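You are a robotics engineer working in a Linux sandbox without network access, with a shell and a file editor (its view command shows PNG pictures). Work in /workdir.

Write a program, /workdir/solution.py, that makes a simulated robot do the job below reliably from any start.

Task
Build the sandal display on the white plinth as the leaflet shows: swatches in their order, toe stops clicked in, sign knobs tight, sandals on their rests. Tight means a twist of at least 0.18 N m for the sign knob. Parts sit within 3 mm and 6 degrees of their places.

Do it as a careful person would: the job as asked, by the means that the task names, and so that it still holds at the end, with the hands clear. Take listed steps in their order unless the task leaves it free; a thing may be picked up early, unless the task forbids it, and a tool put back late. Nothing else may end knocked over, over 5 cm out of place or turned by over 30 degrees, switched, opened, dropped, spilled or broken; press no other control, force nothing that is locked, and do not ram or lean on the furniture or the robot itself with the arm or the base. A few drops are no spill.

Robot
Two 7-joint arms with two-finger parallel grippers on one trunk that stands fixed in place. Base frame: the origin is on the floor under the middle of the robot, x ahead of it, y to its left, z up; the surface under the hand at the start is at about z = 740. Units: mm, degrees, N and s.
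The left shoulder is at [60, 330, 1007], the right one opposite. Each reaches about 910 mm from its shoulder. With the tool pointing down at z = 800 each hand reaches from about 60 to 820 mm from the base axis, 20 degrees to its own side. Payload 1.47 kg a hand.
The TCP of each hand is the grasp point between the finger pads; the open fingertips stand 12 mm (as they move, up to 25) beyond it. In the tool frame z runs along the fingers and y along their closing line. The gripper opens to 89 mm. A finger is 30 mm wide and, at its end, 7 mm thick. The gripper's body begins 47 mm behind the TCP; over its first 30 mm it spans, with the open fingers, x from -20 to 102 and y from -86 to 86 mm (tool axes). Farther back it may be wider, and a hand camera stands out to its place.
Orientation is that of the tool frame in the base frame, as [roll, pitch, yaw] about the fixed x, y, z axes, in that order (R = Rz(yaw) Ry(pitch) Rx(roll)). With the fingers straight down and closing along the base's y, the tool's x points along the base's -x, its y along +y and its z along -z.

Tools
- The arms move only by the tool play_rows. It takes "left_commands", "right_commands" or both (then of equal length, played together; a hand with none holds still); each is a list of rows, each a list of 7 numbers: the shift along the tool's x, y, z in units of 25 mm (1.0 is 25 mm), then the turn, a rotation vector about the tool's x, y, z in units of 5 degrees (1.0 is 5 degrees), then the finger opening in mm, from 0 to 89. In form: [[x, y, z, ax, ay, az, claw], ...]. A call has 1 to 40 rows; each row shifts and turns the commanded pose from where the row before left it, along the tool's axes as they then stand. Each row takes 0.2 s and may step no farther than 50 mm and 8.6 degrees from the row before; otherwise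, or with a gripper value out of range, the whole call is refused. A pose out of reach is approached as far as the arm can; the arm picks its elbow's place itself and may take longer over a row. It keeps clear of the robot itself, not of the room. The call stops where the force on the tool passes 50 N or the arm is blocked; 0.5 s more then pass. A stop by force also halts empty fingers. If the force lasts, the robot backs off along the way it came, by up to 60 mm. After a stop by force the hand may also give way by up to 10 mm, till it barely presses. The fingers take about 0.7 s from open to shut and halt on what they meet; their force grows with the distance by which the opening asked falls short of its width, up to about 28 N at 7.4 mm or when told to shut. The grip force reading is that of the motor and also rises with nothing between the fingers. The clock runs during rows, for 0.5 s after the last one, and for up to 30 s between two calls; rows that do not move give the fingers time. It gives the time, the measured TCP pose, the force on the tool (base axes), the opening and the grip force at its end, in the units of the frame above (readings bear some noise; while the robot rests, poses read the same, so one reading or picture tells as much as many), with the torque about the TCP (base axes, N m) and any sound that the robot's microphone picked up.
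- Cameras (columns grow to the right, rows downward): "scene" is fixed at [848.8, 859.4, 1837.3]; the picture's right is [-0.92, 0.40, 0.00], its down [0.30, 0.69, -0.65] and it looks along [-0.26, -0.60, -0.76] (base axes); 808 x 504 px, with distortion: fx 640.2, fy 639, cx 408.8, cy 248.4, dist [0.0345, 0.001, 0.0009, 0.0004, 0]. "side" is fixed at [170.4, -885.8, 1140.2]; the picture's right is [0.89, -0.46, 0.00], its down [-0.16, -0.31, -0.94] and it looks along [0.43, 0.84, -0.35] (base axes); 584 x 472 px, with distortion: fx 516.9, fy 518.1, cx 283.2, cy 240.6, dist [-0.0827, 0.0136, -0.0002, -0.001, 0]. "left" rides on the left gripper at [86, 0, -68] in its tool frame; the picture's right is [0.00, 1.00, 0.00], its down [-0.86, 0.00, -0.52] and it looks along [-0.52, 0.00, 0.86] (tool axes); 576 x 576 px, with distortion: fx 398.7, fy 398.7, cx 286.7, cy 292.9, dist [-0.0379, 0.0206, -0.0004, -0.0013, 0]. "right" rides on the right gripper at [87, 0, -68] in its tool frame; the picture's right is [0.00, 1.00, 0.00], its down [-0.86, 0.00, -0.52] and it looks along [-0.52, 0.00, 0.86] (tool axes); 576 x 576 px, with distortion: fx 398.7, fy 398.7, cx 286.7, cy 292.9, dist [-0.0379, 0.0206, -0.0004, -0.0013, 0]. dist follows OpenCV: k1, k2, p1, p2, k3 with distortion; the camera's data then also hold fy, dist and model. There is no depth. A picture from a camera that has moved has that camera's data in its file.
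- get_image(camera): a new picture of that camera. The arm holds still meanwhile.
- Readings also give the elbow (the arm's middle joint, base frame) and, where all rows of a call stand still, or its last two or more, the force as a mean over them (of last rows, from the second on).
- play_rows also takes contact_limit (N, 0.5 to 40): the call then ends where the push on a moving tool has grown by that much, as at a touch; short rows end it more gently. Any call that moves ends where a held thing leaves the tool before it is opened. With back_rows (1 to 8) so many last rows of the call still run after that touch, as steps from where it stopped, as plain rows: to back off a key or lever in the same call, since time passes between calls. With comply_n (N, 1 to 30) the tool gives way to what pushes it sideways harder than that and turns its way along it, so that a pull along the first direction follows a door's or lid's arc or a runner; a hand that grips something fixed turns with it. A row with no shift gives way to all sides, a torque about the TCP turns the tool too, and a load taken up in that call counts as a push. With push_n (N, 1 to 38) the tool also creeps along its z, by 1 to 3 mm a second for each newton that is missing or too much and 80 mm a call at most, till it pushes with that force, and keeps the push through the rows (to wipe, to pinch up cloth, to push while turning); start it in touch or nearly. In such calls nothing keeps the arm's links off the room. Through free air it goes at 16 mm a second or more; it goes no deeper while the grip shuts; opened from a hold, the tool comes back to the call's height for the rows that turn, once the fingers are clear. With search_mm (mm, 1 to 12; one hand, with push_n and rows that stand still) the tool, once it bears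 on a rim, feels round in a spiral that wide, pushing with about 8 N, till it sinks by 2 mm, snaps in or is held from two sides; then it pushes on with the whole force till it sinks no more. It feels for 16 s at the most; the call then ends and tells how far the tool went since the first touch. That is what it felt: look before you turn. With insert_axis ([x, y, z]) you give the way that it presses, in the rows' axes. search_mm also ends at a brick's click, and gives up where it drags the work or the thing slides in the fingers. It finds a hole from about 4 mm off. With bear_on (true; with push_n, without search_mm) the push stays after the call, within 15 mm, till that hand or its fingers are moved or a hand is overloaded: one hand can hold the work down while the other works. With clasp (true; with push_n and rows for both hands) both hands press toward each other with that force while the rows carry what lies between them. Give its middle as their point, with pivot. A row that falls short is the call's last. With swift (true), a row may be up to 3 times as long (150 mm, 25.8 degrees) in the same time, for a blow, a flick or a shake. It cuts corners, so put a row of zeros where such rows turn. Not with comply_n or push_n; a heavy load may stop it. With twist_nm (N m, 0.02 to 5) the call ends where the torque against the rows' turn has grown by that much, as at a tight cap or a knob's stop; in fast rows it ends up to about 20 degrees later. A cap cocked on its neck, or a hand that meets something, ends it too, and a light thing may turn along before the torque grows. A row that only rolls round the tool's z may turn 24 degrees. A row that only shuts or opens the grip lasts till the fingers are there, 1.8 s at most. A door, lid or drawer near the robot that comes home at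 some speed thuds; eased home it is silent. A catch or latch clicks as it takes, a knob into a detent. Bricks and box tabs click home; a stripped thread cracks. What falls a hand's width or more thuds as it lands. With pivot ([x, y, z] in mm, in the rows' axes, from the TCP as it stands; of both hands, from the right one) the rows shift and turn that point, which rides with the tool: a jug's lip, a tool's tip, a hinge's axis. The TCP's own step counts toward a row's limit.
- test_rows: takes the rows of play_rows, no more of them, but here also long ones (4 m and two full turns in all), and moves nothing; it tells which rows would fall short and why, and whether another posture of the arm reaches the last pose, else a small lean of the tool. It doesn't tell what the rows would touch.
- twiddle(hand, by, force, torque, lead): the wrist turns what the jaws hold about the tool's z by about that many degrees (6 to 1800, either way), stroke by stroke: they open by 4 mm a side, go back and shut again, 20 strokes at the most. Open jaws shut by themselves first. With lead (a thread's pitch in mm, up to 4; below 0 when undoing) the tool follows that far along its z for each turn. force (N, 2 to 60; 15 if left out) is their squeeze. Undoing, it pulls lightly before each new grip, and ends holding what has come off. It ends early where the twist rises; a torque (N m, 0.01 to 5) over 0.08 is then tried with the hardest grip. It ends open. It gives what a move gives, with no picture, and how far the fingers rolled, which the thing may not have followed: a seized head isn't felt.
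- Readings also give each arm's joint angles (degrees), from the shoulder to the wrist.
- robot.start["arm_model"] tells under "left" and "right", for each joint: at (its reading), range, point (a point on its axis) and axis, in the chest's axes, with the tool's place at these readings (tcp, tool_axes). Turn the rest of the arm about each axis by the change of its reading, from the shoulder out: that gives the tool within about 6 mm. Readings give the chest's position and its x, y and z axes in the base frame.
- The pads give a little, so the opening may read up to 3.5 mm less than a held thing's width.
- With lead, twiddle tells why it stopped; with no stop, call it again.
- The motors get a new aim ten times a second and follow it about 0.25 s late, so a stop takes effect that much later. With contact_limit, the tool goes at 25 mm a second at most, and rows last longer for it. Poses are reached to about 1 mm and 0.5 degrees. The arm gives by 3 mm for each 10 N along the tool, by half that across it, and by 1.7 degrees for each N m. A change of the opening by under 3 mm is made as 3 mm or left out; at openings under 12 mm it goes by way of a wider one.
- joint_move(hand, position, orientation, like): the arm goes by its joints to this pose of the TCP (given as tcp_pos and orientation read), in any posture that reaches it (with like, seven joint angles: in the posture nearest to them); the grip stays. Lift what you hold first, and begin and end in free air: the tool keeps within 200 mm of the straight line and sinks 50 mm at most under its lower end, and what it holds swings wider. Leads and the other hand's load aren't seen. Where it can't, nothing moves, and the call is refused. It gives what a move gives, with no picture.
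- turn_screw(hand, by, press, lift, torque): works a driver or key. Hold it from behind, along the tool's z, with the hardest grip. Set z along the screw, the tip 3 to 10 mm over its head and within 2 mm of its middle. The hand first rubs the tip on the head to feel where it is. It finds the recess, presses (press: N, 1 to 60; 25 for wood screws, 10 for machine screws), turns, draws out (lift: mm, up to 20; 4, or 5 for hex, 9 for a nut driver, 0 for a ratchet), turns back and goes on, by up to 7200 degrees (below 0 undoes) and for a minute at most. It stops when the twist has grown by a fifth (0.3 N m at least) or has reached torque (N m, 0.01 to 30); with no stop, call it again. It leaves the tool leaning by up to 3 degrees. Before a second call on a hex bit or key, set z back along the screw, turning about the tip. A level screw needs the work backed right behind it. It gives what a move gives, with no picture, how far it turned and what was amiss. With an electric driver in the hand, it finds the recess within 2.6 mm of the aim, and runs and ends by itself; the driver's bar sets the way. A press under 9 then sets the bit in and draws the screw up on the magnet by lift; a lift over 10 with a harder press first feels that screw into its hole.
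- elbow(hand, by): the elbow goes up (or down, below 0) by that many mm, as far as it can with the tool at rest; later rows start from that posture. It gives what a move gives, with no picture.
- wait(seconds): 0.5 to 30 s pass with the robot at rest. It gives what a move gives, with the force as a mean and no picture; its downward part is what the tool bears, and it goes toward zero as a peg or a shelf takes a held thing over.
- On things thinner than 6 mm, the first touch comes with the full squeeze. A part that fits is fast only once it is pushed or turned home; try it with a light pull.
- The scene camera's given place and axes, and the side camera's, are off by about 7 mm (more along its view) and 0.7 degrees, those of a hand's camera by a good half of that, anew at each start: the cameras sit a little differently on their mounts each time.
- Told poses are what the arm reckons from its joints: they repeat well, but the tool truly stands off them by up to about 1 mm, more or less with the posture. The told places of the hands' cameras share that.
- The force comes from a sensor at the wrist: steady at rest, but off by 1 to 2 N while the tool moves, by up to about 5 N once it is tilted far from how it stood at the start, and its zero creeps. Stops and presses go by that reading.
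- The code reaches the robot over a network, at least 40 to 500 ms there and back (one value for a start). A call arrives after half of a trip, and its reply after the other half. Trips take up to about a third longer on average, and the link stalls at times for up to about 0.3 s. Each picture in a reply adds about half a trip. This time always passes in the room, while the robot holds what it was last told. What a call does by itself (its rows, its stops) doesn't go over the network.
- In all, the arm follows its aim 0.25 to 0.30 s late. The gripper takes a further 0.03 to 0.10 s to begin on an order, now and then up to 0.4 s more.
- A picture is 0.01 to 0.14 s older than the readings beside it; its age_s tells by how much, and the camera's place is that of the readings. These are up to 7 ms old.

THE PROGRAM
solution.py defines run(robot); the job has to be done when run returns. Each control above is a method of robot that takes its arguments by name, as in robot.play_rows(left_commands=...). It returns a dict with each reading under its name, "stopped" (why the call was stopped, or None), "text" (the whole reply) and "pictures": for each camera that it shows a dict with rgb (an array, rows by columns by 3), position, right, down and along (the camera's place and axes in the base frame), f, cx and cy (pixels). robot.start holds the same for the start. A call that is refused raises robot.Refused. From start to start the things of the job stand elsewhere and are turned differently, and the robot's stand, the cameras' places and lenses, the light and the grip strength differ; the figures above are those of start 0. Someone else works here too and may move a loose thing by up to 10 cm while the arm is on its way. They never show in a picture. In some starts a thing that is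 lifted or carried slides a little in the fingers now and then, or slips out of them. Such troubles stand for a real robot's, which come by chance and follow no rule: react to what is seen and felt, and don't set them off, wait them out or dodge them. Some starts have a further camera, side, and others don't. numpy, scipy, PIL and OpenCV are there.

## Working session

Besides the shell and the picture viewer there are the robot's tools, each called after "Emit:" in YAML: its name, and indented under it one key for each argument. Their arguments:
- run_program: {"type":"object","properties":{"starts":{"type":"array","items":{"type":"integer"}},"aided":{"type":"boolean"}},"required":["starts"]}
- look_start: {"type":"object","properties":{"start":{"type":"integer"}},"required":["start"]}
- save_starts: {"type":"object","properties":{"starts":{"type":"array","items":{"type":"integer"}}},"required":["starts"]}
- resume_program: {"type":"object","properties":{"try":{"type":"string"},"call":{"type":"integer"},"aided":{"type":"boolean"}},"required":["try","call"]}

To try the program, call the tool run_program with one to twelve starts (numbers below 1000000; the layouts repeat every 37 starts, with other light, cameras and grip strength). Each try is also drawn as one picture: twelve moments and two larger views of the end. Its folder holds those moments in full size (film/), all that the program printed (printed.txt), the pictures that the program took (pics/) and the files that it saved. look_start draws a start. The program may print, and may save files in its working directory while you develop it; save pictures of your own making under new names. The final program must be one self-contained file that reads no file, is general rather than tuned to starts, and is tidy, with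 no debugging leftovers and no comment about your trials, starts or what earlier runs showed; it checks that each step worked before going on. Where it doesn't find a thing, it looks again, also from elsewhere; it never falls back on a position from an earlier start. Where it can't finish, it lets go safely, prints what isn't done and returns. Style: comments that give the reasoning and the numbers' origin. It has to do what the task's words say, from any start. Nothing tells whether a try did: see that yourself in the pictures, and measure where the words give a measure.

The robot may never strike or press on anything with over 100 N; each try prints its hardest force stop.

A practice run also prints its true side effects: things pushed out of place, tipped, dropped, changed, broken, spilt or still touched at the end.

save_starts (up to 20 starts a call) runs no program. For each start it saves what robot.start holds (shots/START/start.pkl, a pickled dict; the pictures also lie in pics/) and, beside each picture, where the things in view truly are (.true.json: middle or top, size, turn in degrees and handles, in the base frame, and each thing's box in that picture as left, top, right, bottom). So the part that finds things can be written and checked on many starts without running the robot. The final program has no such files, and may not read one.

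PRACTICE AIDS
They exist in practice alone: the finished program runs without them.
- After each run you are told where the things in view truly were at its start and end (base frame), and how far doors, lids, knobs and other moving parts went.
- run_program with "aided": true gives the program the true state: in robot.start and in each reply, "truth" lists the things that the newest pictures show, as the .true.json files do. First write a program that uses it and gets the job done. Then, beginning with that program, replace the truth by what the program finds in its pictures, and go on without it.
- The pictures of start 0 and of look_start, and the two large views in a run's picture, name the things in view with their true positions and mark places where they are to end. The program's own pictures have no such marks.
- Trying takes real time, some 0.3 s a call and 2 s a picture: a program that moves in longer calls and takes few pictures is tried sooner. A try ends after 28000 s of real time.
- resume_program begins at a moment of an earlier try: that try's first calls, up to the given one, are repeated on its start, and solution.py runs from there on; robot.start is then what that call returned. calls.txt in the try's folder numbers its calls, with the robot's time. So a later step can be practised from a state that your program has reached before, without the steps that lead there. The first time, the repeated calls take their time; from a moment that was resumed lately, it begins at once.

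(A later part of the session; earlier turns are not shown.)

```bash
cd /workdir; cat src/h_bench.py
```

```text
# ----------------------------------------------------------------------------------------------
# The bench: what is known to stand where, and how to look at it.
# ----------------------------------------------------------------------------------------------

TABLE_HEIGHT = 740.0                   # as the task states it
WHOLE_TABLE = ((-210, 345), (-600, 500))


class Bench:
    def __init__(self, robot):
        self.link = Link(robot)
        self.arms = self.left, self.right = [Arm(self.link, name, self.surroundings) for name in ('left', 'right')]
        self.plinth, self.fixtures = plinth_shape(), fixture_boxes()
        self.kit = None
        self.parts = []
        self.dice = np.random.default_rng(0)
        # Till they are seen, the leaflet may be anywhere behind the board, and the parts anywhere on it.
        self.leaflet = box((0, 250), (-280, 390), (-20, 330), pose((220, 0, -20), spin(Y * 30)))
        self.unseen = np.vstack([box((-220, 300), (-500, 500), (-40, 50)),
                                 box((-60, 100), (380, 440), (0, 195)), box((-60, 100), (-440, -380), (0, 195))])

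    def other(self, arm):
        return self.right if arm is self.left else self.left

    def nearer(self, point):
        """The arm for a place; the one that is already at work keeps it if the place is near the middle."""
        return min(self.arms, key=lambda arm: np.linalg.norm(point - arm.shoulder) + 60 * self.parked(arm))

    def things(self, without=()):
        """Boxes of all that stands on the table."""
        boxes = [moved(self.fixtures, self.kit)]
        boxes += [part.boxes() for part in self.parts if part.pose is not None and part not in without]
        return np.vstack(boxes)

    def surroundings(self, without=()):
        if self.kit is None:
            return box((200, 1500), (-1500, 1500), (0, TABLE_HEIGHT + 215))
        # Other people's things begin 80 mm beyond the board's right edge: small cubes, then taller ones.
        zones = np.vstack([self.leaflet, self.unseen, box((105, 290), (-700, -517), (-40, 3)),
                           box((-300, 600), (-1200, -700), (-40, 200))])
        boxes = [self.things(without), moved(zones, self.kit)]
        # A fallen part may stand in a seat again, or lean on something near the place of its fall.
        for part in self.parts:
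            boxes += [moved(part.shape.boxes, T) for T in part.seats]
            if part.seats and part.pose is None:
                half, foot = 0.6 * part.shape.size.max(), (*part.lost_at[:2], self.kit[2, 3])
                boxes.append(box((-half, half), (-half, half), (-40, half), pose(foot)))
        return np.vstack(boxes)

    def obstacles(self, arm, without=()):
        return np.vstack([self.surroundings(without), grown(self.other(arm).own_boxes(), 10)])

    def way_to(self, arm, T, opening=None, tries=0):
        start, obstacles, hand = arm.stance(), self.obstacles(arm), arm.hand()
        for goal in arm.stances(T):
            ends = start, goal, hand, hand if opening is None else hand_boxes(opening), obstacles
            way = arm.route(*ends) or arm.detour(*ends, tries)
            if way and arm.reaches(way):
                return way
        return None

    def go(self, arm, T, opening=None):
        way = self.way_to(arm, T, opening, 1000)
        if not way:
            self.unwind(arm)
            way = self.way_to(arm, T, opening, 2000)
        if not way:
            raise Trouble(f'the {arm.name} arm finds no free way')
        arm.follow(way, opening)

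    def unwind(self, arm):
        """To an easy posture, high over the arm's own side, from which most ways are open."""
        here, way = arm.stance(), None
        for out, up in ((430, 60), (380, 130), (480, 0)):
            place = arm.shoulder + out * unit((here.p - arm.shoulder) * (1, 1, 0)) + Z * up
            heading = arm.bearing(place) + np.clip(here.heading - arm.bearing(here.p), -90, 90)
            way = way or self.way_to(arm, pose(place, tool_axes(heading)), tries=600)
        if way:
            arm.follow(way)
        if not way or arm.twisted():
            arm.untwist(self.obstacles(arm))

    def berth_of(self, arm):
        """Out to its own side and high up, where the other arm has the whole plinth."""
        return arm.shoulder + (250, arm.side * 260, 90)

    def parked(self, arm):
        return np.linalg.norm(arm.tool()[:3, 3] - self.berth_of(arm)) < 30

    def park(self, arm):
        place = self.berth_of(arm)
        for _ in range(3):
            here = arm.stance()
            roll = np.clip(here.heading - arm.bearing(here.p), -120, 120)
            for turn in (roll, 0, -roll):
                way = not self.parked(arm) and self.way_to(arm, pose(place, tool_axes(arm.bearing(place) + turn)))
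                if way:
                    arm.follow(way)
            if self.parked(arm):
                if arm.twisted():
                    arm.untwist(self.obstacles(arm))
                return
            self.unwind(arm)
        raise Trouble(f'the {arm.name} arm finds no way aside')

    def use(self, arm):
        """Give an arm the whole table, unless a part is being passed from hand to hand."""
        if not self.other(arm).part:
            self.park(self.other(arm))
            if arm.twisted() and not arm.part:
                self.park(arm)
        return arm

    def discounted(self, views, without=()):
        """The views, made to pass over the edges of all that is known."""
        things = [(part.shape, part.pose) for part in self.parts if part.pose is not None and part not in without]
        known = [moved(boxes, self.kit) for boxes in (self.fixtures[1:], TABLE_TOP, self.leaflet)]
        return [view.discounted(things, *known) for view in views]

    def snap(self, arm):
        view = arm.view()
        view.others = self.other(arm).own_boxes()
        keep(view, arm, self)  #DEV
        return view

    def look(self, arm, points, distance, prefer=None, without=(), leans=(-20, 0, 20, 40)):
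        """A picture of some points from about that distance.

        prefer(sight, tools) gives further costs, in seconds, for the lines of sight on offer."""
        points = np.atleast_2d(points)
        middle = (points.min(0) + points.max(0)) / 2
        rolls, leans, scales = np.reshape(np.meshgrid(np.arange(-165, 166, 22), leans, (1, 1.25, 1.6, 2)), (3, -1))
        axes = tool_axes(arm.bearing(middle) + rolls, leans)
        sight = axes @ CAMERA[:3, 2]
        tools = pose(middle - sight * (distance * scales)[:, None] - axes @ CAMERA[:3, 3], axes)
        gaps, strain = arm.room(tools, hand_boxes(WIDE_OPEN), self.obstacles(arm))
        cost = 4 * strain + 12 * (scales - 1) + np.where(gaps < 13, np.inf, 0)
        cost += prefer(sight, tools) if prefer else 0
        here, things = arm.stance(), self.other(arm).own_boxes()
        if self.kit is not None:
            things = np.vstack([things, grown(self.things(without), -1)])
        for k in np.nonzero(np.isfinite(cost))[0]:
            eye = apply(tools[k], CAMERA[:3, 3])
            cost[k] += 25 * np.mean(ray_lengths(eye, points - eye, things) < 1)
            cost[k] += 0.6 * here.seconds_to(Stance.near(tools[k], arm.bearing(middle) + rolls[k]))
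        for attempt in range(16):
            k = cost.argmin()
            way = np.isfinite(cost[k]) and self.way_to(arm, tools[k], WIDE_OPEN)
            if way:
                arm.follow(way, WIDE_OPEN)
                return self.snap(arm)
            cost += 6 * (np.linalg.norm(spin_of(axes[k].T @ axes), axis=1) < 30)
            cost[k] = np.inf
            if attempt == 7:
                self.unwind(arm)
        raise Trouble(f'the {arm.name} arm finds no place to look from')

    def find_kit(self):
        """Find the plinth, learn from it how the hands' cameras truly sit, and survey the board."""
        height = TABLE_HEIGHT - TABLE_Z
        first = [View(self.link.robot.start['pictures'][arm.name], arm.told(), arm.width(), arm.seat)
                 for arm in self.arms]
        kit = find_plinth(self.plinth, first, height)
        for arm, x in ((self.left, 500), (self.right, 500), (self.left, 650), (self.right, 400)):
            if kit is None:
                first.append(self.look(self.use(arm), (x, 60 * arm.side, height), 480, leans=(10, 25, 40)))
                kit = find_plinth(self.plinth, first[::-1], height)
        if kit is None:
            raise Trouble('the plinth was not found')
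        self.kit, views, touches = kit, [], []
        for arm in self.arms:
            self.use(arm)
            rolls = np.array([-140, -70, 0, 70, 140])
            if arm.stance().heading > arm.bearing(kit[:3, 3]):
                rolls = rolls[::-1]
            own = [self.look_at_plinth(arm, (0, 0, 0), 330, *turn) for turn in zip(rolls, (10, 45, -5, 40, 15))]
            arm.seat.white = white_of(own, self.kit)
            self.kit, found = calibrate(self.plinth, self.kit, own, self.fixtures, False)
            if np.median(found) < 0.4:
                raise Trouble(f'the {arm.name} camera does not show the plinth well enough')
            touches.append(self.touch_plinth(arm))
            # Pictures from as close as at work tell a camera's shift from its turn.
            own += [self.look_at_plinth(arm, (x, 110 * arm.side, 0), 190, roll, 10)
                    for x, roll in ((110, 60), (-100, -60))]
            views += self.survey(arm) + own
        self.kit[2, 3] = np.mean(touches)
        for arm, touch in zip(self.arms, touches):
            arm.seat.offset[2] = self.kit[2, 3] - touch
        for view in views:
            view.update()
        # The survey sees the plinth from far aside, which tells its turn from that of the cameras.
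        for _ in range(2):
            self.kit = calibrate(self.plinth, self.kit, views, self.fixtures, True)[0]
        log('kit', self.kit[:3, 3], round(yaw_of(self.kit), 2), touches, [arm.seat.offset for arm in self.arms])  #DEV
        return views

    def look_at_plinth(self, arm, spot, distance, roll, lean):
        point = apply(self.kit, spot)
        wanted = tool_axes(arm.bearing(point) + roll, lean)
        return self.look(arm, point, distance, leans=(-5, 10, 25, 45), prefer=lambda sight, tools: (
            np.linalg.norm(spin_of(wanted.T @ tools[:, :3, :3]), axis=1)))

    def touch_plinth(self, arm):
        """The height of the plinth's top as this arm reckons it, by a light touch of the fingertips."""
        spot, opening = apply(self.kit, (-70, 0, 0)), 40.0
        here = arm.stance()
        heading = arm.bearing(spot) + np.clip(here.heading - arm.bearing(here.p), -120, 120)
        self.go(arm, pose(spot + Z * 110, tool_axes(heading)), opening)
        arm.straight_to(pose(spot + Z * (fingertip(opening) + 10), tool_axes(heading)))
        if not arm.shift(Z * -22, mm=1.5, contact_limit=3)['stopped']:
            raise Trouble('the plinth is not where it was seen')
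        height = arm.told()[2, 3] - fingertip(arm.width())
        arm.shift(Z * 100)
        return height

    def survey(self, arm):
        """Four pictures of the arm's half of the board, each slanted another way."""
        views = []
        for x, y, slant in ((-130, 370, (0.15, -0.1)), (-40, 330, (-0.3, 0.35)),
                            (70, 340, (0.35, 0.3)), (170, 330, (0, -0.1))):
            wanted = unit((slant[0], slant[1] * arm.side, -1))
            views.append(self.look(arm, apply(self.kit, (x, y * arm.side, BOARD_Z)), 400, leans=(0, 15, 30, 45),
                                   prefer=lambda sight, tools: 0.4 * angle(sight, wanted)))
        return views

    def read_leaflet(self):
        """Find where the leaflet stands, and read the swatches' order, far to near, from its plan."""
        shape, views = leaflet_shape(), []

        def facing(sight, tools):
            return 0.5 * angle(sight, (0.8, 0, -0.6))

        for arm, y in ((self.right, 0), (self.left, 60), (self.right, -80)):
            views.append(self.look(self.use(arm), apply(self.kit, (300, y, 70)), 400, facing, leans=(-40, -25, -10)))
            # Its long lines tell distance and turn wherever it stands sideways; that is scanned next.
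            starts = [self.kit @ pose((x, 0, TABLE_Z + 3), spin(Z * yaw))
                      for x in range(205, 311, 15) for yaw in range(-12, 13, 4)]
            T = best_fit(shape, starts, views, (), ON_SURFACE, (12, 7, 3))[0]
            starts = [T @ pose(Y * aside) for aside in range(-240, 241, 6)]
            T = best_fit(shape, starts, views, (), ON_SURFACE, (5, 3))[0]
            T, share, _ = fit(shape, T, views, (), (9, 9, 2, 1, 2, 5), (6, 4, 3, 2, 2))
            log('leaflet', (inverse(self.kit) @ T)[:3, 3], yaw_of(T), share)  #DEV
            if share > 0.5:
                self.leaflet = grown(moved(shape.boxes, inverse(self.kit) @ T), 5)
                view = self.look(arm, apply(T, on_leaflet(0.77, 0.15)), 200, facing, leans=(-40, -25, -10, 5))
                order = swatch_order(view, fit(shape, T, [view], (), (2, 2, 1, 0.3, 0.3, 0.3), (6, 4, 3, 2, 2))[0])
                if order:
                    return order
        raise Trouble('the leaflet could not be read')

    def spot(self, parts, views):
        """Give those of the parts a pose that the views show at a place not taken by another."""
        offers, things = [], self.things()
        for shape in {part.shape for part in parts}:
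            alike = [part for part in parts if part.shape is shape]
            count = 8 if alike[0].colour == 'black' else 2 + len(alike)
            seen = sightings(alike[0], views, self.kit, things, WHOLE_TABLE, count)
            offers += [(share, T, shape) for share, T in seen]
        for share, T, shape in sorted(offers, key=lambda offer: -offer[0]):
            waiting = [part for part in parts if part.shape is shape and part.pose is None]
            if waiting and share > 0.3 and self.vacant(shape, T):
                waiting[0].pose, waiting[0].sure = T, False
                log('spot', waiting[0].name, share, self.where(waiting[0]))  #DEV

    def where(self, part):  #DEV
        return apply(inverse(self.kit), part.middle()).round(1), round(part.tilt(), 1), round(yaw_of(part.pose), 1), truth_error(part)  #DEV

    def vacant(self, shape, T):
        others = [part.boxes() for part in self.parts if part.pose is not None]
        return not others or clearance(grown(moved(shape.boxes, T), -5)[None], np.vstack(others))[0] > 0

    def searches(self, part):
        """Ever wider searches, as pictures and the area to scan: round the place of loss, then the whole table."""
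        if part.lost_at is not None:
            x, y, _ = apply(inverse(self.kit), part.lost_at)
            point, views = apply(self.kit, (x, y, BOARD_Z)), []
            for distance in (380, 300):
                for _ in range(3):
                    views.append(self.look(self.use(self.nearer(point)), point, distance, from_new_side(views, 40),
                                           leans=(-15, 0, 15, 30, 45)))
                yield views, ((x - 240, x + 240), (y - 240, y + 240))
        for arm in sorted(self.arms, key=self.parked):
            for y in (330, 90):
                views = []
                for x in (-110, 190, -50, 130, 40):
                    views.append(self.look(self.use(arm), apply(self.kit, (x, y * arm.side, BOARD_Z)), 400,
                                           from_new_side(views, 35), leans=(-15, 0, 15, 30, 45)))
                yield views, (WHOLE_TABLE[0], (y * arm.side - 260, y * arm.side + 260))

    def confirm(self, part, view, doubt=STANDING, more=0.0):
        """Whether a picture shows the part about where it is thought to be; if so, refine its pose.

        One picture tells little along its line of sight, so the part's height is mostly kept."""
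        T, share, length = fit(part.shape, part.pose, [view], self.things([part]), doubt, (12, 8, 5, 3, 2, 2))
        log('confirm', part.name, share, length, (T - part.pose)[:3, 3], spin_of(T[:3, :3] @ part.pose[:3, :3].T))  #DEV
        show(part, T, view, self, 'confirm %.2f' % share)  #DEV
        if share < part.proof + more or length < 60:
            return False
        part.pose = T
        return True

    def close_look(self, part, views):
        arm = self.use(self.nearer(part.middle()))
        views.append(self.look(arm, *framing(part.shape, part.pose), from_new_side(views, 45), [part]))

    def examine(self, part):
        """Close pictures from several sides tell the part's pose, and that it is this part.

        The dark parts are told apart here: a place that shows another one is handed over to it."""
        views, x, y = [], *apply(inverse(self.kit), part.middle())[:2]
        reach = 45 + part.shape.size.max() / 2
        area = ((x - reach, x + reach), (y - reach, y + reach))
        dark = [other for other in self.parts if other.colour == part.colour == 'black']
        rivals = {other.shape: other for other in dark if not other.sure}
        self.close_look(part, views)
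        for _ in range(4):
            self.close_look(part, views)
            near = [other for other in dark
                    if other.pose is not None and np.linalg.norm(other.middle() - part.middle()) < 20]
            things = self.things(near + [part])
            if not part.colour and part.tilt() > 10:           # or the edge of a rack might pass for it
                views = self.discounted(views, [part])
            T, share, length = fit(part.shape, part.pose, views, things, (8, 8, 3, 6, 6, 8))
            offers = [(share * min(1.0, length / 200) + 0.02, T, part)]
            if part.colour and (share < 0.5 or not part.sure):
                for kind in {**rivals, part.shape: part}.values():
                    offers += [(share, T, kind) for share, T in sightings(kind, views, self.kit, things, area, 2)
                               if kind.covers(T, part.middle())]
            share, T, kind = max(offers, key=lambda offer: offer[0])
            log('examine', part.name, [(k.name, round(s, 2), round(angle(P[:3, 2], Z))) for s, P, k in offers])  #DEV
            for view in views[-2:]: show(kind, T, view, self, 'examine %.2f' % share)  #DEV
            if share < kind.proof:
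                if len(views) < 3:
                    continue
                return False
            if kind is not part:
                self.hand_over(kind.shape, T)
                return False
            if part.sure or not part.doubles:
                break
            poses = [T] + [T @ double for double in part.doubles]
            # Parts come upright unless they have toppled, so that pose needs less proof.
            scores = [part.evidence(P, views, things) + 25 * (P[2, 2] > 0.8) for P in poses]
            part.pose = T = fit(part.shape, poses[np.argmax(scores)], views, things, reaches=(4, 3, 2, 2))[0]
            log('doubles', np.round(scores))  #DEV
            if np.diff(np.sort(scores))[-1] > 22:
                break
        # Pictures tell heights least well: a part that seems to reach just into the floor stands on it.
        x, y, z = apply(inverse(self.kit) @ T, part.shape.vertices).T
        under = (floor_height(x, y) - z).max()
        part.pose, part.sure, part.seats = levelled(shifted(T, Z * under * (0 < under < 2.5)), part), True, []
        log('located', part.name, self.where(part))  #DEV
        return True

    def hand_over(self, shape, T):
        """One of the parts of this shape that has not been seen from close by is at T."""
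        unsure = [part for part in self.parts if part.shape is shape and not part.sure]
        if unsure:
            part = min(unsure, key=lambda p: 0 if p.pose is None else np.linalg.norm((p.pose - T)[:3, 3]))
            part.pose = T

    def locate(self, part):
        """Make sure where a part is: by a close look where it is thought to be, or else by a search."""
        if part.pose is not None:
            if self.examine(part):
                return
            part.lose(part.middle(), [part.pose] * bool(part.tilt() < 10 and not part.stands))
        self.check_plinth()                    # a search has to know which edges are accounted for
        for views, area in self.searches(part):
            things, count = self.things(), 6 if part.colour == 'black' else 3
            offers = sightings(part, self.discounted(views), self.kit, things, area, count, fallen=True)
            offers += [fit(part.shape, seat, views, things, 2 * STANDING)[1::-1] for seat in part.seats]
            offers.sort(key=lambda offer: -offer[0])
            log('search', part.name, [(round(share, 2), apply(inverse(self.kit) @ T, part.shape.middle).round()) for share, T in offers[:4]])  #DEV
            tried = []
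            for share, T in offers:
                point = apply(T, part.shape.middle)
                new = all(np.linalg.norm(point - other) > part.shape.size.max() / 2 for other in tried)
                if new and len(tried) < 3 and share > 0.27 and self.vacant(part.shape, T):
                    tried.append(point)
                    part.pose = T
                    if self.examine(part):
                        return
                    part.pose = None
        raise Lost(f'the {part.name} was not found')

    def check_plinth(self):
        """The board is loose. If it has been pushed, all that stands on it has gone along."""
        views, arm = [], self.use(min(self.arms, key=self.parked))
        for _ in range(2):
            views.append(self.look(arm, self.kit[:3, 3], 380, from_new_side(views, 40), leans=(0, 15, 30, 45)))
        things = self.things()[FLOORS:]
        starts = [self.kit] + [T for T in [find_plinth(self.plinth, views, self.kit[2, 3])] if T is not None]
        T, share, _ = best_fit(self.plinth, starts, views, things, ON_SURFACE, (16, 10, 5, 3, 2, 2))
        motion = T @ inverse(self.kit)
        log('plinth', round(share, 2), (T - self.kit)[:3, 3], round(yaw_of(motion), 2))  #DEV
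        if share > max(0.3, 0.08 + fit(self.plinth, self.kit, views, things, (0.1,) * 6, (2,))[1]) and (
                np.linalg.norm((T - self.kit)[:3, 3]) > 1.5 or abs(yaw_of(motion)) > 0.5):
            for part in self.parts:
                if part.pose is not None and floor_height(*apply(inverse(self.kit), part.middle())[:2]) > TABLE_Z:
                    part.pose = motion @ part.pose
                part.seats = [motion @ seat for seat in part.seats]
            self.leaflet = moved(self.leaflet, inverse(T) @ self.kit)
            self.kit[:] = T                    # in place, so that every Place on the plinth goes along


def swatch_order(view, leaflet):
    """The colours of the five dots in the leaflet's plan, or None if they are not clear.

    Only the dots' differences from their mean count, so cast, exposure and blur drop out."""
    dots = apply(leaflet, on_leaflet(0.7225, np.linspace(0.1937, 0.0567, 5)))
    seen, known = (np.log(rgb + 6) - np.log(rgb + 6).mean(0) for rgb in (
        view.sample(view.picture(), view.project(dots)[None])[0], np.array(list(PRINTED.values()), float)))
    order = linear_sum_assignment(-seen @ known.T)[1]
    likeness = np.corrcoef(seen.ravel(), known[order].ravel())[0, 1]
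    log('order', order, likeness)  #DEV
    return [list(PRINTED)[k] for k in order] if likeness > 0.85 and view.shows(dots).all() else None


def framing(shape, T):
    """Points spread over a part, and the distance from which it fits well into a picture."""
    return apply(T, shape.middle + np.vstack([np.eye(3), -np.eye(3)]) * shape.size * 0.3), 150 + 0.65 * shape.size.max()


def from_new_side(views, degrees):
    """A preference for lines of sight that are steep, yet that far from all earlier ones."""
    def prefer(sight, tools):
        short = sum(np.maximum(degrees - angle(sight, view.camera[:3, 2]), 0) for view in views)
        return 0.4 * short + 0.08 * np.maximum(angle(sight, -Z) - (35 if views else 0), 0)
    return prefer


def levelled(T, part):
    """A round part that lies or leans, turned about its own axis so that its y is level."""
    if part.turns < 24 or angle(T[:3, 2], Z) < 4:
        return T
    return T @ pose(R=spin(Z * np.degrees(np.arctan2(T[2, 1], T[2, 0]))))
```

```bash
cd /workdir; cat dev/lib.py; cat src/c_vision.py; cat src/z_run.py
```

```text
"the program's modules, for offline tests"
import glob,json,pickle,sys,os
for f in sorted(glob.glob('/workdir/src/[a-y]_*.py')): exec(compile(open(f).read(),f,'exec'))
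np.set_printoptions(suppress=True,precision=2,linewidth=200)
def save(name,rgb): cv2.imwrite('/workdir/v/'+name,np.ascontiguousarray(rgb[...,::-1]))
def sheet(ims,n):
    h=max(i.shape[0] for i in ims); w=max(i.shape[1] for i in ims)
    ims=[np.pad(i,((0,h-i.shape[0]),(0,w-i.shape[1]),(0,0))) for i in ims]
    while len(ims)%n: ims.append(np.zeros_like(ims[0]))
    return np.vstack([np.hstack(ims[i:i+n]) for i in range(0,len(ims),n)])
def label(im,t):
    im=np.ascontiguousarray(im); cv2.putText(im,str(t),(3,14),0,0.45,(255,0,255),1); return im
def old_view(png,opening=89,seat=None):
    c=json.load(open(png[:-4]+'.json')); c['rgb']=cv2.imread(png)[...,::-1].copy()
    cam=pose(c['position'],np.array([c['right'],c['down'],c['along']]).T)
    return View(c,cam@inverse(CAMERA),opening,seat or Seat())
def overlay(shape,T,view,obst=(),size=400,pad=12,gamma=0.7,dots=True,mask=False):
    "crop round the model with its visible edge points"
    m=Match(shape,T,view,grown(obst,-0.8) if len(obst) else obst,2)
    uv=view.project(apply(T,shape.vertices)); c=(uv.min(0)+uv.max(0))/2; r=min(np.ptp(uv,axis=0).max()/2+pad,300); s=size/(2*r)
    M=np.array([[s,0,size/2-s*c[0]],[0,s,size/2-s*c[1]]])
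    im=((view.rgb/255.)**gamma*255).astype(np.uint8)
    if mask: im=im//(2-view.open[...,None])
    im=cv2.warpAffine(im,M,(size,size),flags=cv2.INTER_CUBIC)
    if dots:
      for p,st,o in zip(m.pixels,m.strength,m.offset):
        q=(M[:,:2]@p+M[:,2]); good=st*np.exp(-.5*(o/1.2)**2)>0.35
        cv2.circle(im,(int(q[0]*8),int(q[1]*8)),9,(0,255,0) if good else (255,0,255),-1,cv2.LINE_AA,3)
    return im
def load_run(d):
    D=pickle.load(open(d+'/data.pkl','rb')); seats={}; V=[]
    for x in D['views']:
        v=View.__new__(View); v.__dict__.update(x)
        s=seats.setdefault(x['hand'],Seat()); s.__dict__.update(x['seat']); v.seat=s; v.update(); V.append(v)
    T={}
    for v in V:
        for t in v.truth or []: T.setdefault((t['name'],tuple(np.round(np.array(t['centre'])/8))),t)
    return D['kit'],V,list(T.values())
RUNS=sorted(glob.glob('/workdir/runs/021_*')+glob.glob('/workdir/runs/023_*'))
def crop(v,p,r,size=250,g=.55,text=''):
    p=np.asarray(p,float); c=v.project(p[None])[0]; rr=r*v.focal[0]/np.linalg.norm(p-v.eye); s=size/2/rr
    im=cv2.warpAffine(((v.rgb/255.)**g*255).astype(np.uint8),np.array([[s,0,size/2-s*c[0]],[0,s,size/2-s*c[1]]]),(size,size),flags=cv2.INTER_CUBIC)
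    return label(im,'%s d%.0f el%.0f'%(text,np.linalg.norm(p-v.eye),90-angle(v.eye-p,Z)))
def nearest(V,p,n=3): return sorted([v for v in V if v.shows(np.asarray(p,float)[None])[0]],key=lambda v:np.linalg.norm(v.eye-p))[:n]

def log(*a): pass
def trace(*a): pass
def keep(*a): pass
def show(*a): pass
def truth_error(*a): return ''
def run_data(d):
    d=sorted(glob.glob('/workdir/runs/'+d+'*'))[0] if not d.startswith('/') else d
    D=pickle.load(open(d+'/data.pkl','rb')); D['dir']=d; return D
def view_at(D,call):
    x=[v for v in D['views'] if v['call']==call][0]; v=View.__new__(View); v.__dict__.update(x)
    v.seat=Seat(); v.seat.__dict__.update(D['final']['seats'][x['hand']=='right'])
    f=sorted([p for p in glob.glob(D['dir']+'/pics/*.png') if not os.path.basename(p).startswith('000')],key=lambda p:int(os.path.basename(p).split('_')[0]))
    f=f[len(f)-len(D['views']):][[u['call'] for u in D['views']].index(call)]; assert x['hand'] in f
    v.rgb=cv2.GaussianBlur(cv2.imread(f)[...,::-1].copy(),(0,0),0.7); v.update(); return v
def offline(D,state=None):
    "a Builder in a saved state, with no robot behind it"
    class R: start=dict(D['start']); Refused=Exception
    b=Builder(R); s=D['final'] if state is None else D['states'][state]
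    b.kit,b.leaflet,b.unseen,b.order=s['kit'],s['leaflet'],s['unseen'],s['order']
    for a,x in zip(b.arms,s['seats']): a.seat.__dict__.update(x)
    for p in b.parts: p.__dict__.update(s['parts'][p.name])
    return b
def final_run(run,kit_xy):
    "views of a run of the final build, with the cameras calibrated anew"
    cache='/tmp/%s.seats'%run
    f=sorted([p for p in glob.glob('/workdir/runs/%s/pics/*.png'%run) if not os.path.basename(p).startswith('000')],key=lambda p:int(os.path.basename(p).split('_')[0]))
    hand=lambda p:'left' if 'left' in os.path.basename(p) else 'right'
    if not os.path.exists(cache):
        seats={h:Seat() for h in ('left','right')}; kit=pose((*kit_xy,765)); P,Fx=plinth_shape(),fixture_boxes(); V=[old_view(p,89,seats[hand(p)]) for p in f[:22]]
        for h in seats:
            own=[v for v,p in zip(V,f) if hand(p)==h][:5]; seats[h].white=white_of(own,kit); calibrate(P,kit,own,Fx,False)
        for v in V: v.update()
        for _ in range(3): kit,found=calibrate(P,kit,V,Fx,True)
        print('kit',kit[:3,3],np.round(found,1)); pickle.dump((kit,{h:s.__dict__ for h,s in seats.items()}),open(cache,'wb'))
    kit,s=pickle.load(open(cache,'rb')); seats={h:Seat() for h in s}
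    for h in s: seats[h].__dict__.update(s[h])
    by={int(os.path.basename(p).split('_')[0]):p for p in f}
    return kit,lambda n,opening=89:old_view(by[n],opening,seats[hand(by[n])])
# ----------------------------------------------------------------------------------------------
# Seeing. A part is placed by pulling its model's edges onto the edges in one or more pictures.
# ----------------------------------------------------------------------------------------------


class Seat:
    """What is learnt about one hand: its arm's offset, its camera's true seat and colour cast."""

    def __init__(self):
        self.offset, self.mount, self.white = np.zeros(3), np.eye(4), np.ones(3, np.float32)


class View:
    """One picture of a hand camera, with the camera's pose and the part that the fingers hide."""

    def __init__(self, picture, told_tool, opening, seat):
        axes = np.array([picture[key] for key in ('right', 'down', 'along')], float).T
        self.told = pose(picture['position'], Rotation.from_matrix(axes).as_matrix())
        self.told_tool, self.opening, self.seat = told_tool, opening, seat
        self.focal = np.array([picture['f'], picture.get('fy', picture['f'])])
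        self.centre = np.array([picture['cx'], picture['cy']])
        self.dist = np.array(picture.get('dist', np.zeros(5)), float)
        self.rgb = cv2.GaussianBlur(np.ascontiguousarray(picture['rgb']), (0, 0), 0.7)
        self.others = np.zeros((0, 5, 3))      # the other arm, where it may be in the way
        self.update()

    def update(self):
        self.tool = shifted(self.told_tool, self.seat.offset)
        self.camera = shifted(self.told, self.seat.offset) @ self.seat.mount
        self.eye = self.camera[:3, 3]
        self.maps, self.news = {}, None
        self.open = np.ones(self.rgb.shape[:2], np.uint8)
        palm = box((-24, 24), (-53, 53), (-56, -46))
        for points in corners(moved(grown(np.vstack([finger_boxes(self.opening), palm]), 1.0), self.tool)):
            if self.local(points)[:, 2].min() > 15:
                cv2.fillConvexPoly(self.open, cv2.convexHull(self.project(points).round().astype(np.int32)), 0)

    def local(self, points):
        return (points - self.eye) @ self.camera[:3, :3]

    def project(self, points):
        q = self.local(np.asarray(points, float))
        xy = np.clip(q[..., :2] / np.maximum(q[..., 2:], 1.0), -3, 3)
        x, y = xy[..., 0], xy[..., 1]
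        k1, k2, p1, p2, k3 = self.dist
        r = np.minimum(x * x + y * y, 1.5)         # the lens model holds only inside the picture
        scale = 1 + r * (k1 + r * (k2 + r * k3))
        return self.centre + self.focal * np.stack([x * scale + 2 * p1 * x * y + p2 * (r + 2 * x * x),
                                                    y * scale + 2 * p2 * x * y + p1 * (r + 2 * y * y)], -1)

    def rays(self, pixels):
        lens = np.array([[self.focal[0], 0, self.centre[0]], [0, self.focal[1], self.centre[1]], [0, 0, 1]])
        flat = cv2.undistortPoints(np.asarray(pixels, float).reshape(-1, 1, 2), lens, self.dist)[:, 0]
        return unit(np.c_[flat, np.ones(len(flat))] @ self.camera[:3, :3].T)

    def sample(self, image, pixels):
        return cv2.remap(image, pixels.astype(np.float32), None, cv2.INTER_LINEAR, borderMode=cv2.BORDER_REPLICATE)

    def shows(self, points, obstacles=()):
        """Which points lie in the picture, hidden neither by the fingers nor by the boxes."""
        pixels = self.project(points)
        ok = (self.local(points)[:, 2] > 30) & ((pixels > 4) & (pixels < np.array(self.open.shape[::-1]) - 5)).all(1)
        ok[ok] = self.open[pixels[ok, 1].astype(int), pixels[ok, 0].astype(int)] > 0
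        for boxes in (obstacles, self.others):
            if len(boxes) and ok.any():
                ok[ok] = ray_lengths(self.eye, points[ok] - self.eye, boxes) > 1
        return ok

    def discounted(self, things, boxes, table, leaflet):
        """The same view, in which edges count little off the table, on the leaflet, and where known
        things (pairs of shape and pose) or the boxes account for them."""
        view, size = copy.copy(self), self.open.shape[::-1]
        rays = self.rays(np.stack(np.meshgrid(*(np.arange(2, pixels, 4) for pixels in size)), -1))
        to_table, to_leaflet, to_above = (ray_lengths(self.eye, rays, solid)
                                          for solid in (table, leaflet, grown(table, (15, 15, 50))))
        on_table = (np.isfinite(to_above) & (to_table <= to_leaflet)).reshape(len(self.open[2::4]), -1)
        view.news = 0.25 + 0.75 * cv2.resize(cv2.erode(on_table.astype(np.float32), np.ones((3, 3))), size)
        neighbours = [(a, a | bit) for a in range(8) for bit in (1, 2, 4) if not a & bit]
        ends = corners(np.vstack([boxes, table]))[:, neighbours]
        points = np.vstack([np.linspace(a, b, int(np.linalg.norm(b - a) / 2) + 2) for a, b in ends.reshape(-1, 2, 3)])
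        pixels = [self.project(points[self.shows(points, grown(np.vstack([boxes, table]), -1.5))])]
        pixels += [visible_edges(shape, T, self, ())[2] for shape, T in things]
        for u, v in np.vstack(pixels).round().astype(int):
            cv2.circle(view.news, (u, v), 3, 0.25, -1)
        return view

    def picture(self):
        if 'picture' not in self.maps:
            self.maps['picture'] = self.rgb.astype(np.float32)
        return self.maps['picture']

    def colour(self, name):
        """For each pixel, from 0 to 1, how well it goes with one of the kit's colours."""
        if name not in self.maps:
            if len(self.maps) > 3:
                self.maps.clear()              # they take 1.3 MB each and are quickly made anew
            self.maps[name] = colour_map(self.picture() / self.seat.white, name)
        return self.maps[name]


def ramp(value, zero, one):
    return np.clip((value - zero) / (one - zero), 0, 1).astype(np.float32)


def colour_map(rgb, name):
    """The kit's colours lie well apart in u = log(r/g) and w = log(g/b), whatever the exposure.

    The board is at (0.13, 0.26), the racks at (0.23, 0.32), table and plinth at (0, 0)."""
    r, g, b = np.moveaxis(np.log(rgb + 6), 2, 0)
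    u, w = r - g, g - b
    if name in ('black', 'white'):
        small = cv2.medianBlur(cv2.resize(g, None, fx=0.125, fy=0.125, interpolation=cv2.INTER_AREA), 3)
        bright = cv2.resize(cv2.blur(cv2.dilate(small, np.ones((17, 17))), (9, 9)), g.shape[::-1])
        if name == 'white':
            return ramp(np.abs(u + w), 0.3, 0.14) * ramp(np.abs(u), 0.16, 0.08) * ramp(g - bright, -1.2, -0.8)
        tint = 0.22 * ramp(g - bright, -1.0, -2.0)           # dark faces take on the board's colour
        return (ramp(g - bright, -0.3, -0.65) * ramp(np.abs(u + w) - 1.5 * tint, 0.3, 0.16)
                * ramp(np.abs(u) - tint, 0.2, 0.1))
    return {'blue': lambda: ramp(w, -0.13, -0.26) * ramp(u, 0.0, -0.12),
            'teal': lambda: ramp(u, -0.12, -0.28) * ramp(np.abs(w), 0.32, 0.2),
            'green': lambda: ramp(u, 0.0, -0.12) * ramp(w, 0.18, 0.3),
            'red': lambda: ramp(u - w, 0.18, 0.36),
            'yellow': lambda: ramp(w - 2.2 * u, -0.05, 0.2) * ramp(w, 0.42, 0.65) * ramp(u, -0.02, 0.06),
            'brass': lambda: ramp(w - 1.7 * u, 0.05, 0.3) * ramp(w, 0.42, 0.7) * ramp(u, -0.02, 0.06),
            'tan': lambda: ramp(u, 0.27, 0.37) * ramp(w - u, -0.02, 0.1) * ramp(w - 2 * u, 0.15, 0.0),
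            'brown': lambda: ramp(u - 0.5 * w, 0.09, 0.15) * ramp(w - u, 0.18, 0.06) * ramp(u - w, 0.36, 0.22),
            }[name]()


def visible_edges(shape, T, view, obstacles):
    """The model's edge points that a view shows, with their pixels and outward normals."""
    eye = apply(inverse(T), view.eye)
    sight = eye - shape.points
    front_a, front_b = ((face * sight).sum(1) > 0 for face in (shape.face_a, shape.face_b))
    outline = front_a ^ front_b
    # A crease is told from the outline only where neither of its faces is seen at a graze.
    square_on = np.minimum((shape.face_a * unit(sight)).sum(1), (shape.face_b * unit(sight)).sum(1)) > 0.15
    index = np.nonzero(outline | (square_on & shape.sharp))[0]
    for k, piece in enumerate(shape.pieces):
        if piece.planes is not None and len(shape.pieces) > 1:
            depth = shape.points[index] @ piece.planes[:, :3].T + piece.planes[:, 3] + 0.2
            rate = sight[index] @ piece.planes[:, :3].T + 1e-9
            enter = np.where(rate < 0, -depth / rate, 0).max(1)
            leave = np.where(rate > 0, -depth / rate, 1).min(1)
            index = index[(enter >= leave) | (shape.piece[index] == k)]
    index = index[view.shows(apply(T, shape.points[index]), obstacles)]
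    points, steps = apply(T, shape.points[index]), shape.steps[index] @ T[:3, :3].T
    pixels = view.project(points)
    along = view.project(points + steps / 2) - view.project(points - steps / 2)
    normals = unit(along[:, ::-1] * (1, -1))
    outward = np.where(shape.mark[index, None], np.cross(shape.steps, shape.face_a)[index],
                       (shape.face_a + shape.face_b)[index])
    flip = ((view.project(points + unit(outward) @ T[:3, :3].T) - pixels) * normals).sum(1) < 0
    normals[flip] *= -1
    return index, points, pixels, normals, np.linalg.norm(along, axis=1), (outline | shape.mark)[index]


class Match:
    """For each visible edge point of a model, the likeliest edge in the picture within reach."""

    def __init__(self, shape, T, view, obstacles, reach):
        index, self.points, self.pixels, self.normals, length, outline = visible_edges(shape, T, view, obstacles)
        self.index, self.length = index, length * np.where(outline, 1.0, 0.4)
        if not len(index):
            self.offset = self.strength = np.zeros(0)
            self.slope = np.zeros((0, 3))
            return
        span = int(np.ceil(reach)) + 1
        steps = np.arange(-span - 4, span + 5)
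        line = self.pixels[:, None] + steps[:, None] * self.normals[:, None]
        beside = self.normals[:, None, ::-1] * (1.3, -1.3)
        rgb = sum(view.sample(view.picture(), line + k * beside) for k in (-1, 0, 1)) / 3

        def at(values, by):
            return values[:, 4 + by:values.shape[1] - 4 + by]

        step = at(rgb, 1) - at(rgb, -1)
        rise = np.linalg.norm(step, axis=2)
        # Contrast relative to the brightness there; the 25 keeps grain in the dark from counting.
        contrast = rise / (np.linalg.norm(at(rgb, 2) + at(rgb, -2), axis=2) / 2 + 25)
        score = contrast ** 2 / (contrast ** 2 + 0.07 ** 2)
        score[shape.hole[index]] *= step[shape.hole[index]].sum(2) > 0         # holes are darker inside
        for k, piece in enumerate(shape.pieces):
            mine = shape.piece[index] == k
            if piece.colour and mine.any():
                member = view.sample(view.colour(piece.colour), line[mine])
                inside, outside = ((at(member, 2 * s) + at(member, 4 * s)) / 2 for s in (-1, 1))
                score[mine] *= (0.1 + 0.9 * inside) * np.where(outline[mine, None], 1 - 0.7 * outside,
                                                               0.1 + 0.9 * outside)
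        if view.news is not None:
            score *= at(view.sample(view.news, line), 0)
        before, here, after = rise[:, :-2], rise[:, 1:-1], rise[:, 2:]
        score = score[:, 1:-1] * (here >= before) * (here > after)
        place = steps[5:-5] + 0.5 * (before - after) / np.minimum(before + after - 2 * here, -1e-6)
        best = np.arange(len(index)), (score * np.exp(-(steps[5:-5] / (reach + 1)) ** 2)).argmax(1)
        self.strength = score[best]
        self.offset = np.where(self.strength > 0, place[best], 0)
        # How many pixels the edge moves along its normal for each mm that the point moves.
        q, scaled = view.local(self.points), self.normals * view.focal
        slope = np.c_[scaled, -(scaled * q[:, :2]).sum(1) / q[:, 2]] / q[:, 2:]
        self.slope = slope @ view.camera[:3, :3].T

    def weights(self):
        """Neighbouring points err alike, so a view counts as 30 independent ones at most."""
        return self.strength * self.length / max(self.length.sum() / 30, 6.0)

    def by_motion(self, about):
        """Pixels per mm of shift and per degree of turn about a point, in the base frame."""
        return np.c_[self.slope, np.radians(np.cross(self.points - about, self.slope))]

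    def support(self, only=slice(None), width=1.2):
        """The length, in pixels, of the model's edges that the picture bears out."""
        return (self.length * self.strength * np.exp(-0.5 * (self.offset / width) ** 2))[only].sum()


def robust_step(J, offsets, weights, prior, drift, scale):
    """Least squares that disregard stray matches, with a prior that pulls drift back to zero."""
    step = np.zeros(J.shape[1])
    for width in (2 * scale, scale, scale):
        w = weights / (1 + ((offsets - J @ step) / width) ** 2) ** 2
        step = np.linalg.solve(J.T @ (J * w[:, None]) + np.diag(prior), J.T @ (w * offsets) - prior * drift)
    return step


# How far a first guess may be off: mm along and degrees about x, y and z.
ON_SURFACE = np.array([20, 20, 0.02, 0.02, 0.02, 20])
ANY_POSE = np.array([20, 20, 10, 20, 20, 20])
STANDING = np.array([1.2, 1.2, 0.4, 1, 1, 2])              # of a part that has been seen before
IN_A_HAND = np.array([1.5, 1.5, 1.5, 2, 2, 2])


def fit(shape, T, views, obstacles, doubt=ANY_POSE, reaches=(12, 8, 5, 3, 2, 2), axes=np.eye(3)):
    """The pose near T that suits the views, the share of its edges found, and their length."""
    drift, frame = np.zeros(6), np.kron(np.eye(2), axes)
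    obstacles = [between(view.eye, apply(T, shape.middle), shape.size.max(), obstacles) for view in views]
    for reach in reaches:
        about = apply(T, shape.middle)
        matches = [Match(shape, T, view, boxes, reach) for view, boxes in zip(views, obstacles)]
        step = robust_step(np.vstack([m.by_motion(about) for m in matches]) @ frame,
                           np.hstack([m.offset for m in matches]), np.hstack([m.weights() for m in matches]),
                           1.0 / np.square(doubt), drift, 0.6 + reach / 3)
        drift += step
        step = frame @ step
        T = shifted(turned(T, spin(step[3:]), about), step[:3])
    matches = [Match(shape, T, view, boxes, 2) for view, boxes in zip(views, obstacles)]
    length = sum(m.length.sum() for m in matches)
    return T, sum(m.support() for m in matches) / (length + 20), length


def best_fit(shape, starts, *arguments):
    return max((fit(shape, T, *arguments) for T in starts), key=lambda result: result[1])


def between(eye, point, size, boxes):
    """Those of the boxes that may hide something of this size at the point."""
    if not len(boxes):
        return boxes
    z = unit(point - eye)
    x = unit(np.cross(z, X if abs(z[0]) < 0.9 else Y))
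    half = size / 2 + 20
    beam = box((-half, half), (-half, half), (0, np.linalg.norm(point - eye) + half),
               pose(eye, np.c_[x, np.cross(z, x), z]))
    return grown(boxes[box_gaps(np.repeat(beam, len(boxes), 0), boxes) < 0], -0.8)


def find_plinth(plinth, views, height):
    """Coarse pose of the plinth: a pale rectangle with a rim of warm-coloured board round it.

    Floor and table can pass for that, so the wells and sockets must be seen in it as well."""
    guesses, cell = [], 3.0
    u, v = np.meshgrid(np.arange(100, 1000, cell), np.arange(-500, 500, cell), indexing='ij')
    for yaw in range(-12, 13, 3):
        frame = pose((0, 0, height), spin(Z * yaw))
        points = apply(frame, np.c_[u.ravel(), v.ravel(), np.zeros(u.size)])
        total, seen = np.zeros(u.shape), np.zeros(u.shape)
        for view in views:
            rgb = view.sample(view.picture(), view.project(points).reshape(*u.shape, 2)) + 6
            shown = view.shows(points).reshape(u.shape)
            total += np.log(rgb[..., 0] / rgb[..., 2]) * shown
            seen += shown

        def band(x, y, at=(0, 0)):
            size = (int(y / cell) | 1, int(x / cell) | 1)
            sums = [np.roll(cv2.blur(a, size), [-round(s / cell) for s in at], (0, 1)) for a in (total, seen)]
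            return np.where(sums[1] > 0.3, sums[0] / (sums[1] + 1e-6), np.nan)

        inside = band(300, 280)
        rims = [band(9, 280, (s * 163, 0)) for s in (1, -1)] + [band(300, 9, (0, s * 153)) for s in (1, -1)]
        contrast = np.nan_to_num(np.array(rims) - inside)
        score = (contrast.mean(0) + contrast.min(0)) / 2
        for _ in range(3):
            i, j = np.unravel_index(score.argmax(), score.shape)
            guesses.append((score[i, j], frame @ pose((u[i, j], v[i, j], 0))))
            score[np.hypot(u - u[i, j], v - v[i, j]) < 60] = 0
    tried = []
    for _, guess in sorted(guesses, key=lambda entry: -entry[0]):
        if len(tried) < 5 and all(np.linalg.norm((guess - T)[:3, 3]) > 40 for T in tried):
            tried.append(guess)
            for view in views:
                T = fit(plinth, guess, [view], (), (20, 20, 10, 1, 1, 5), (20, 12, 8, 5, 3, 2))[0]
                match = Match(plinth, T, view, (), 2)
                holes = plinth.hole[match.index]
                if match.support(only=holes) > max(150, 0.35 * match.length[holes].sum()):
                    return pose((*T[:2, 3], height), spin(Z * yaw_of(T)))
    return None


def calibrate(plinth, kit, views, obstacles, height_known):
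    """Fit the plinth's pose and the seats of the cameras that took the views, all together.

    Returns the pose and, for each view, the share of the plinth's edges that was found."""
    seats = list({id(view.seat): view.seat for view in views}.values())
    # The plinth lies level. As stated, a camera's seat is off by some 4 mm and 0.4 degrees and
    # an arm by about 1 mm. Turning hands tell all of these apart, except for the height.
    free = 0.01 if height_known else 1.0
    doubt = np.array([30, 30, 10 * free, 0.05, 0.05, 5] + [6, 6, 6, 0.6, 0.6, 0.6, 1, 1, free] * len(seats))
    drift = np.zeros(len(doubt))
    for reach in (5, 3, 2, 2) if height_known else (22, 16, 12, 8, 5, 3, 2):
        matches = [Match(plinth, kit, view, grown(moved(obstacles, kit), -0.8), reach) for view in views]
        rows = []
        for view, match in zip(views, matches):
            J, at = np.zeros((len(match.offset), len(doubt))), 6 + 9 * seats.index(view.seat)
            J[:, :6] = match.by_motion(kit[:3, 3])
            J[:, at:at + 6] = -match.by_motion(view.eye) @ np.kron(np.eye(2), view.camera[:3, :3])
            J[:, at + 6:at + 9] = -match.slope
            rows.append(J)
        step = robust_step(np.vstack(rows), np.hstack([m.offset for m in matches]),
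                           np.hstack([m.weights() for m in matches]), 1.0 / doubt ** 2, drift, 0.8 + reach / 3)
        drift += step
        kit = pose(kit[:3, 3] + step[:3], spin(step[3:6]) @ kit[:3, :3])
        for seat, change in zip(seats, step[6:].reshape(-1, 9)):
            seat.mount = seat.mount @ pose(change[:3], spin(change[3:6]))
            seat.offset = seat.offset + change[6:]
        for view in views:
            view.update()
    return kit, [m.support() / (m.length.sum() + 20) for m in matches]


def white_of(views, kit):
    """A camera's colour cast, from the plinth's white top."""
    grid = np.mgrid[-100:101:10, -90:91:10, 0:1].reshape(3, -1).T
    points = apply(kit, grid)
    rgb = np.vstack([view.sample(view.picture(), view.project(points)[None])[0, view.shows(points)] for view in views])
    rgb = rgb[rgb.max(1) <= max(245, np.percentile(rgb.max(1), 20))]          # clipped pixels have no cast
    return np.median(rgb / rgb[:, 1:2], axis=0).astype(np.float32)



def run(robot):
    builder = Builder(robot)
    steps = builder.steps()
    try:
        while steps:
            steps[0][1]()
            steps.pop(0)
    except Trouble as trouble:
        print(f'Stopped: {trouble}. Not done: {", ".join(words for words, _ in steps)}.')
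    else:
        print('The sandal display is built.')
    builder.clear_hands()
```

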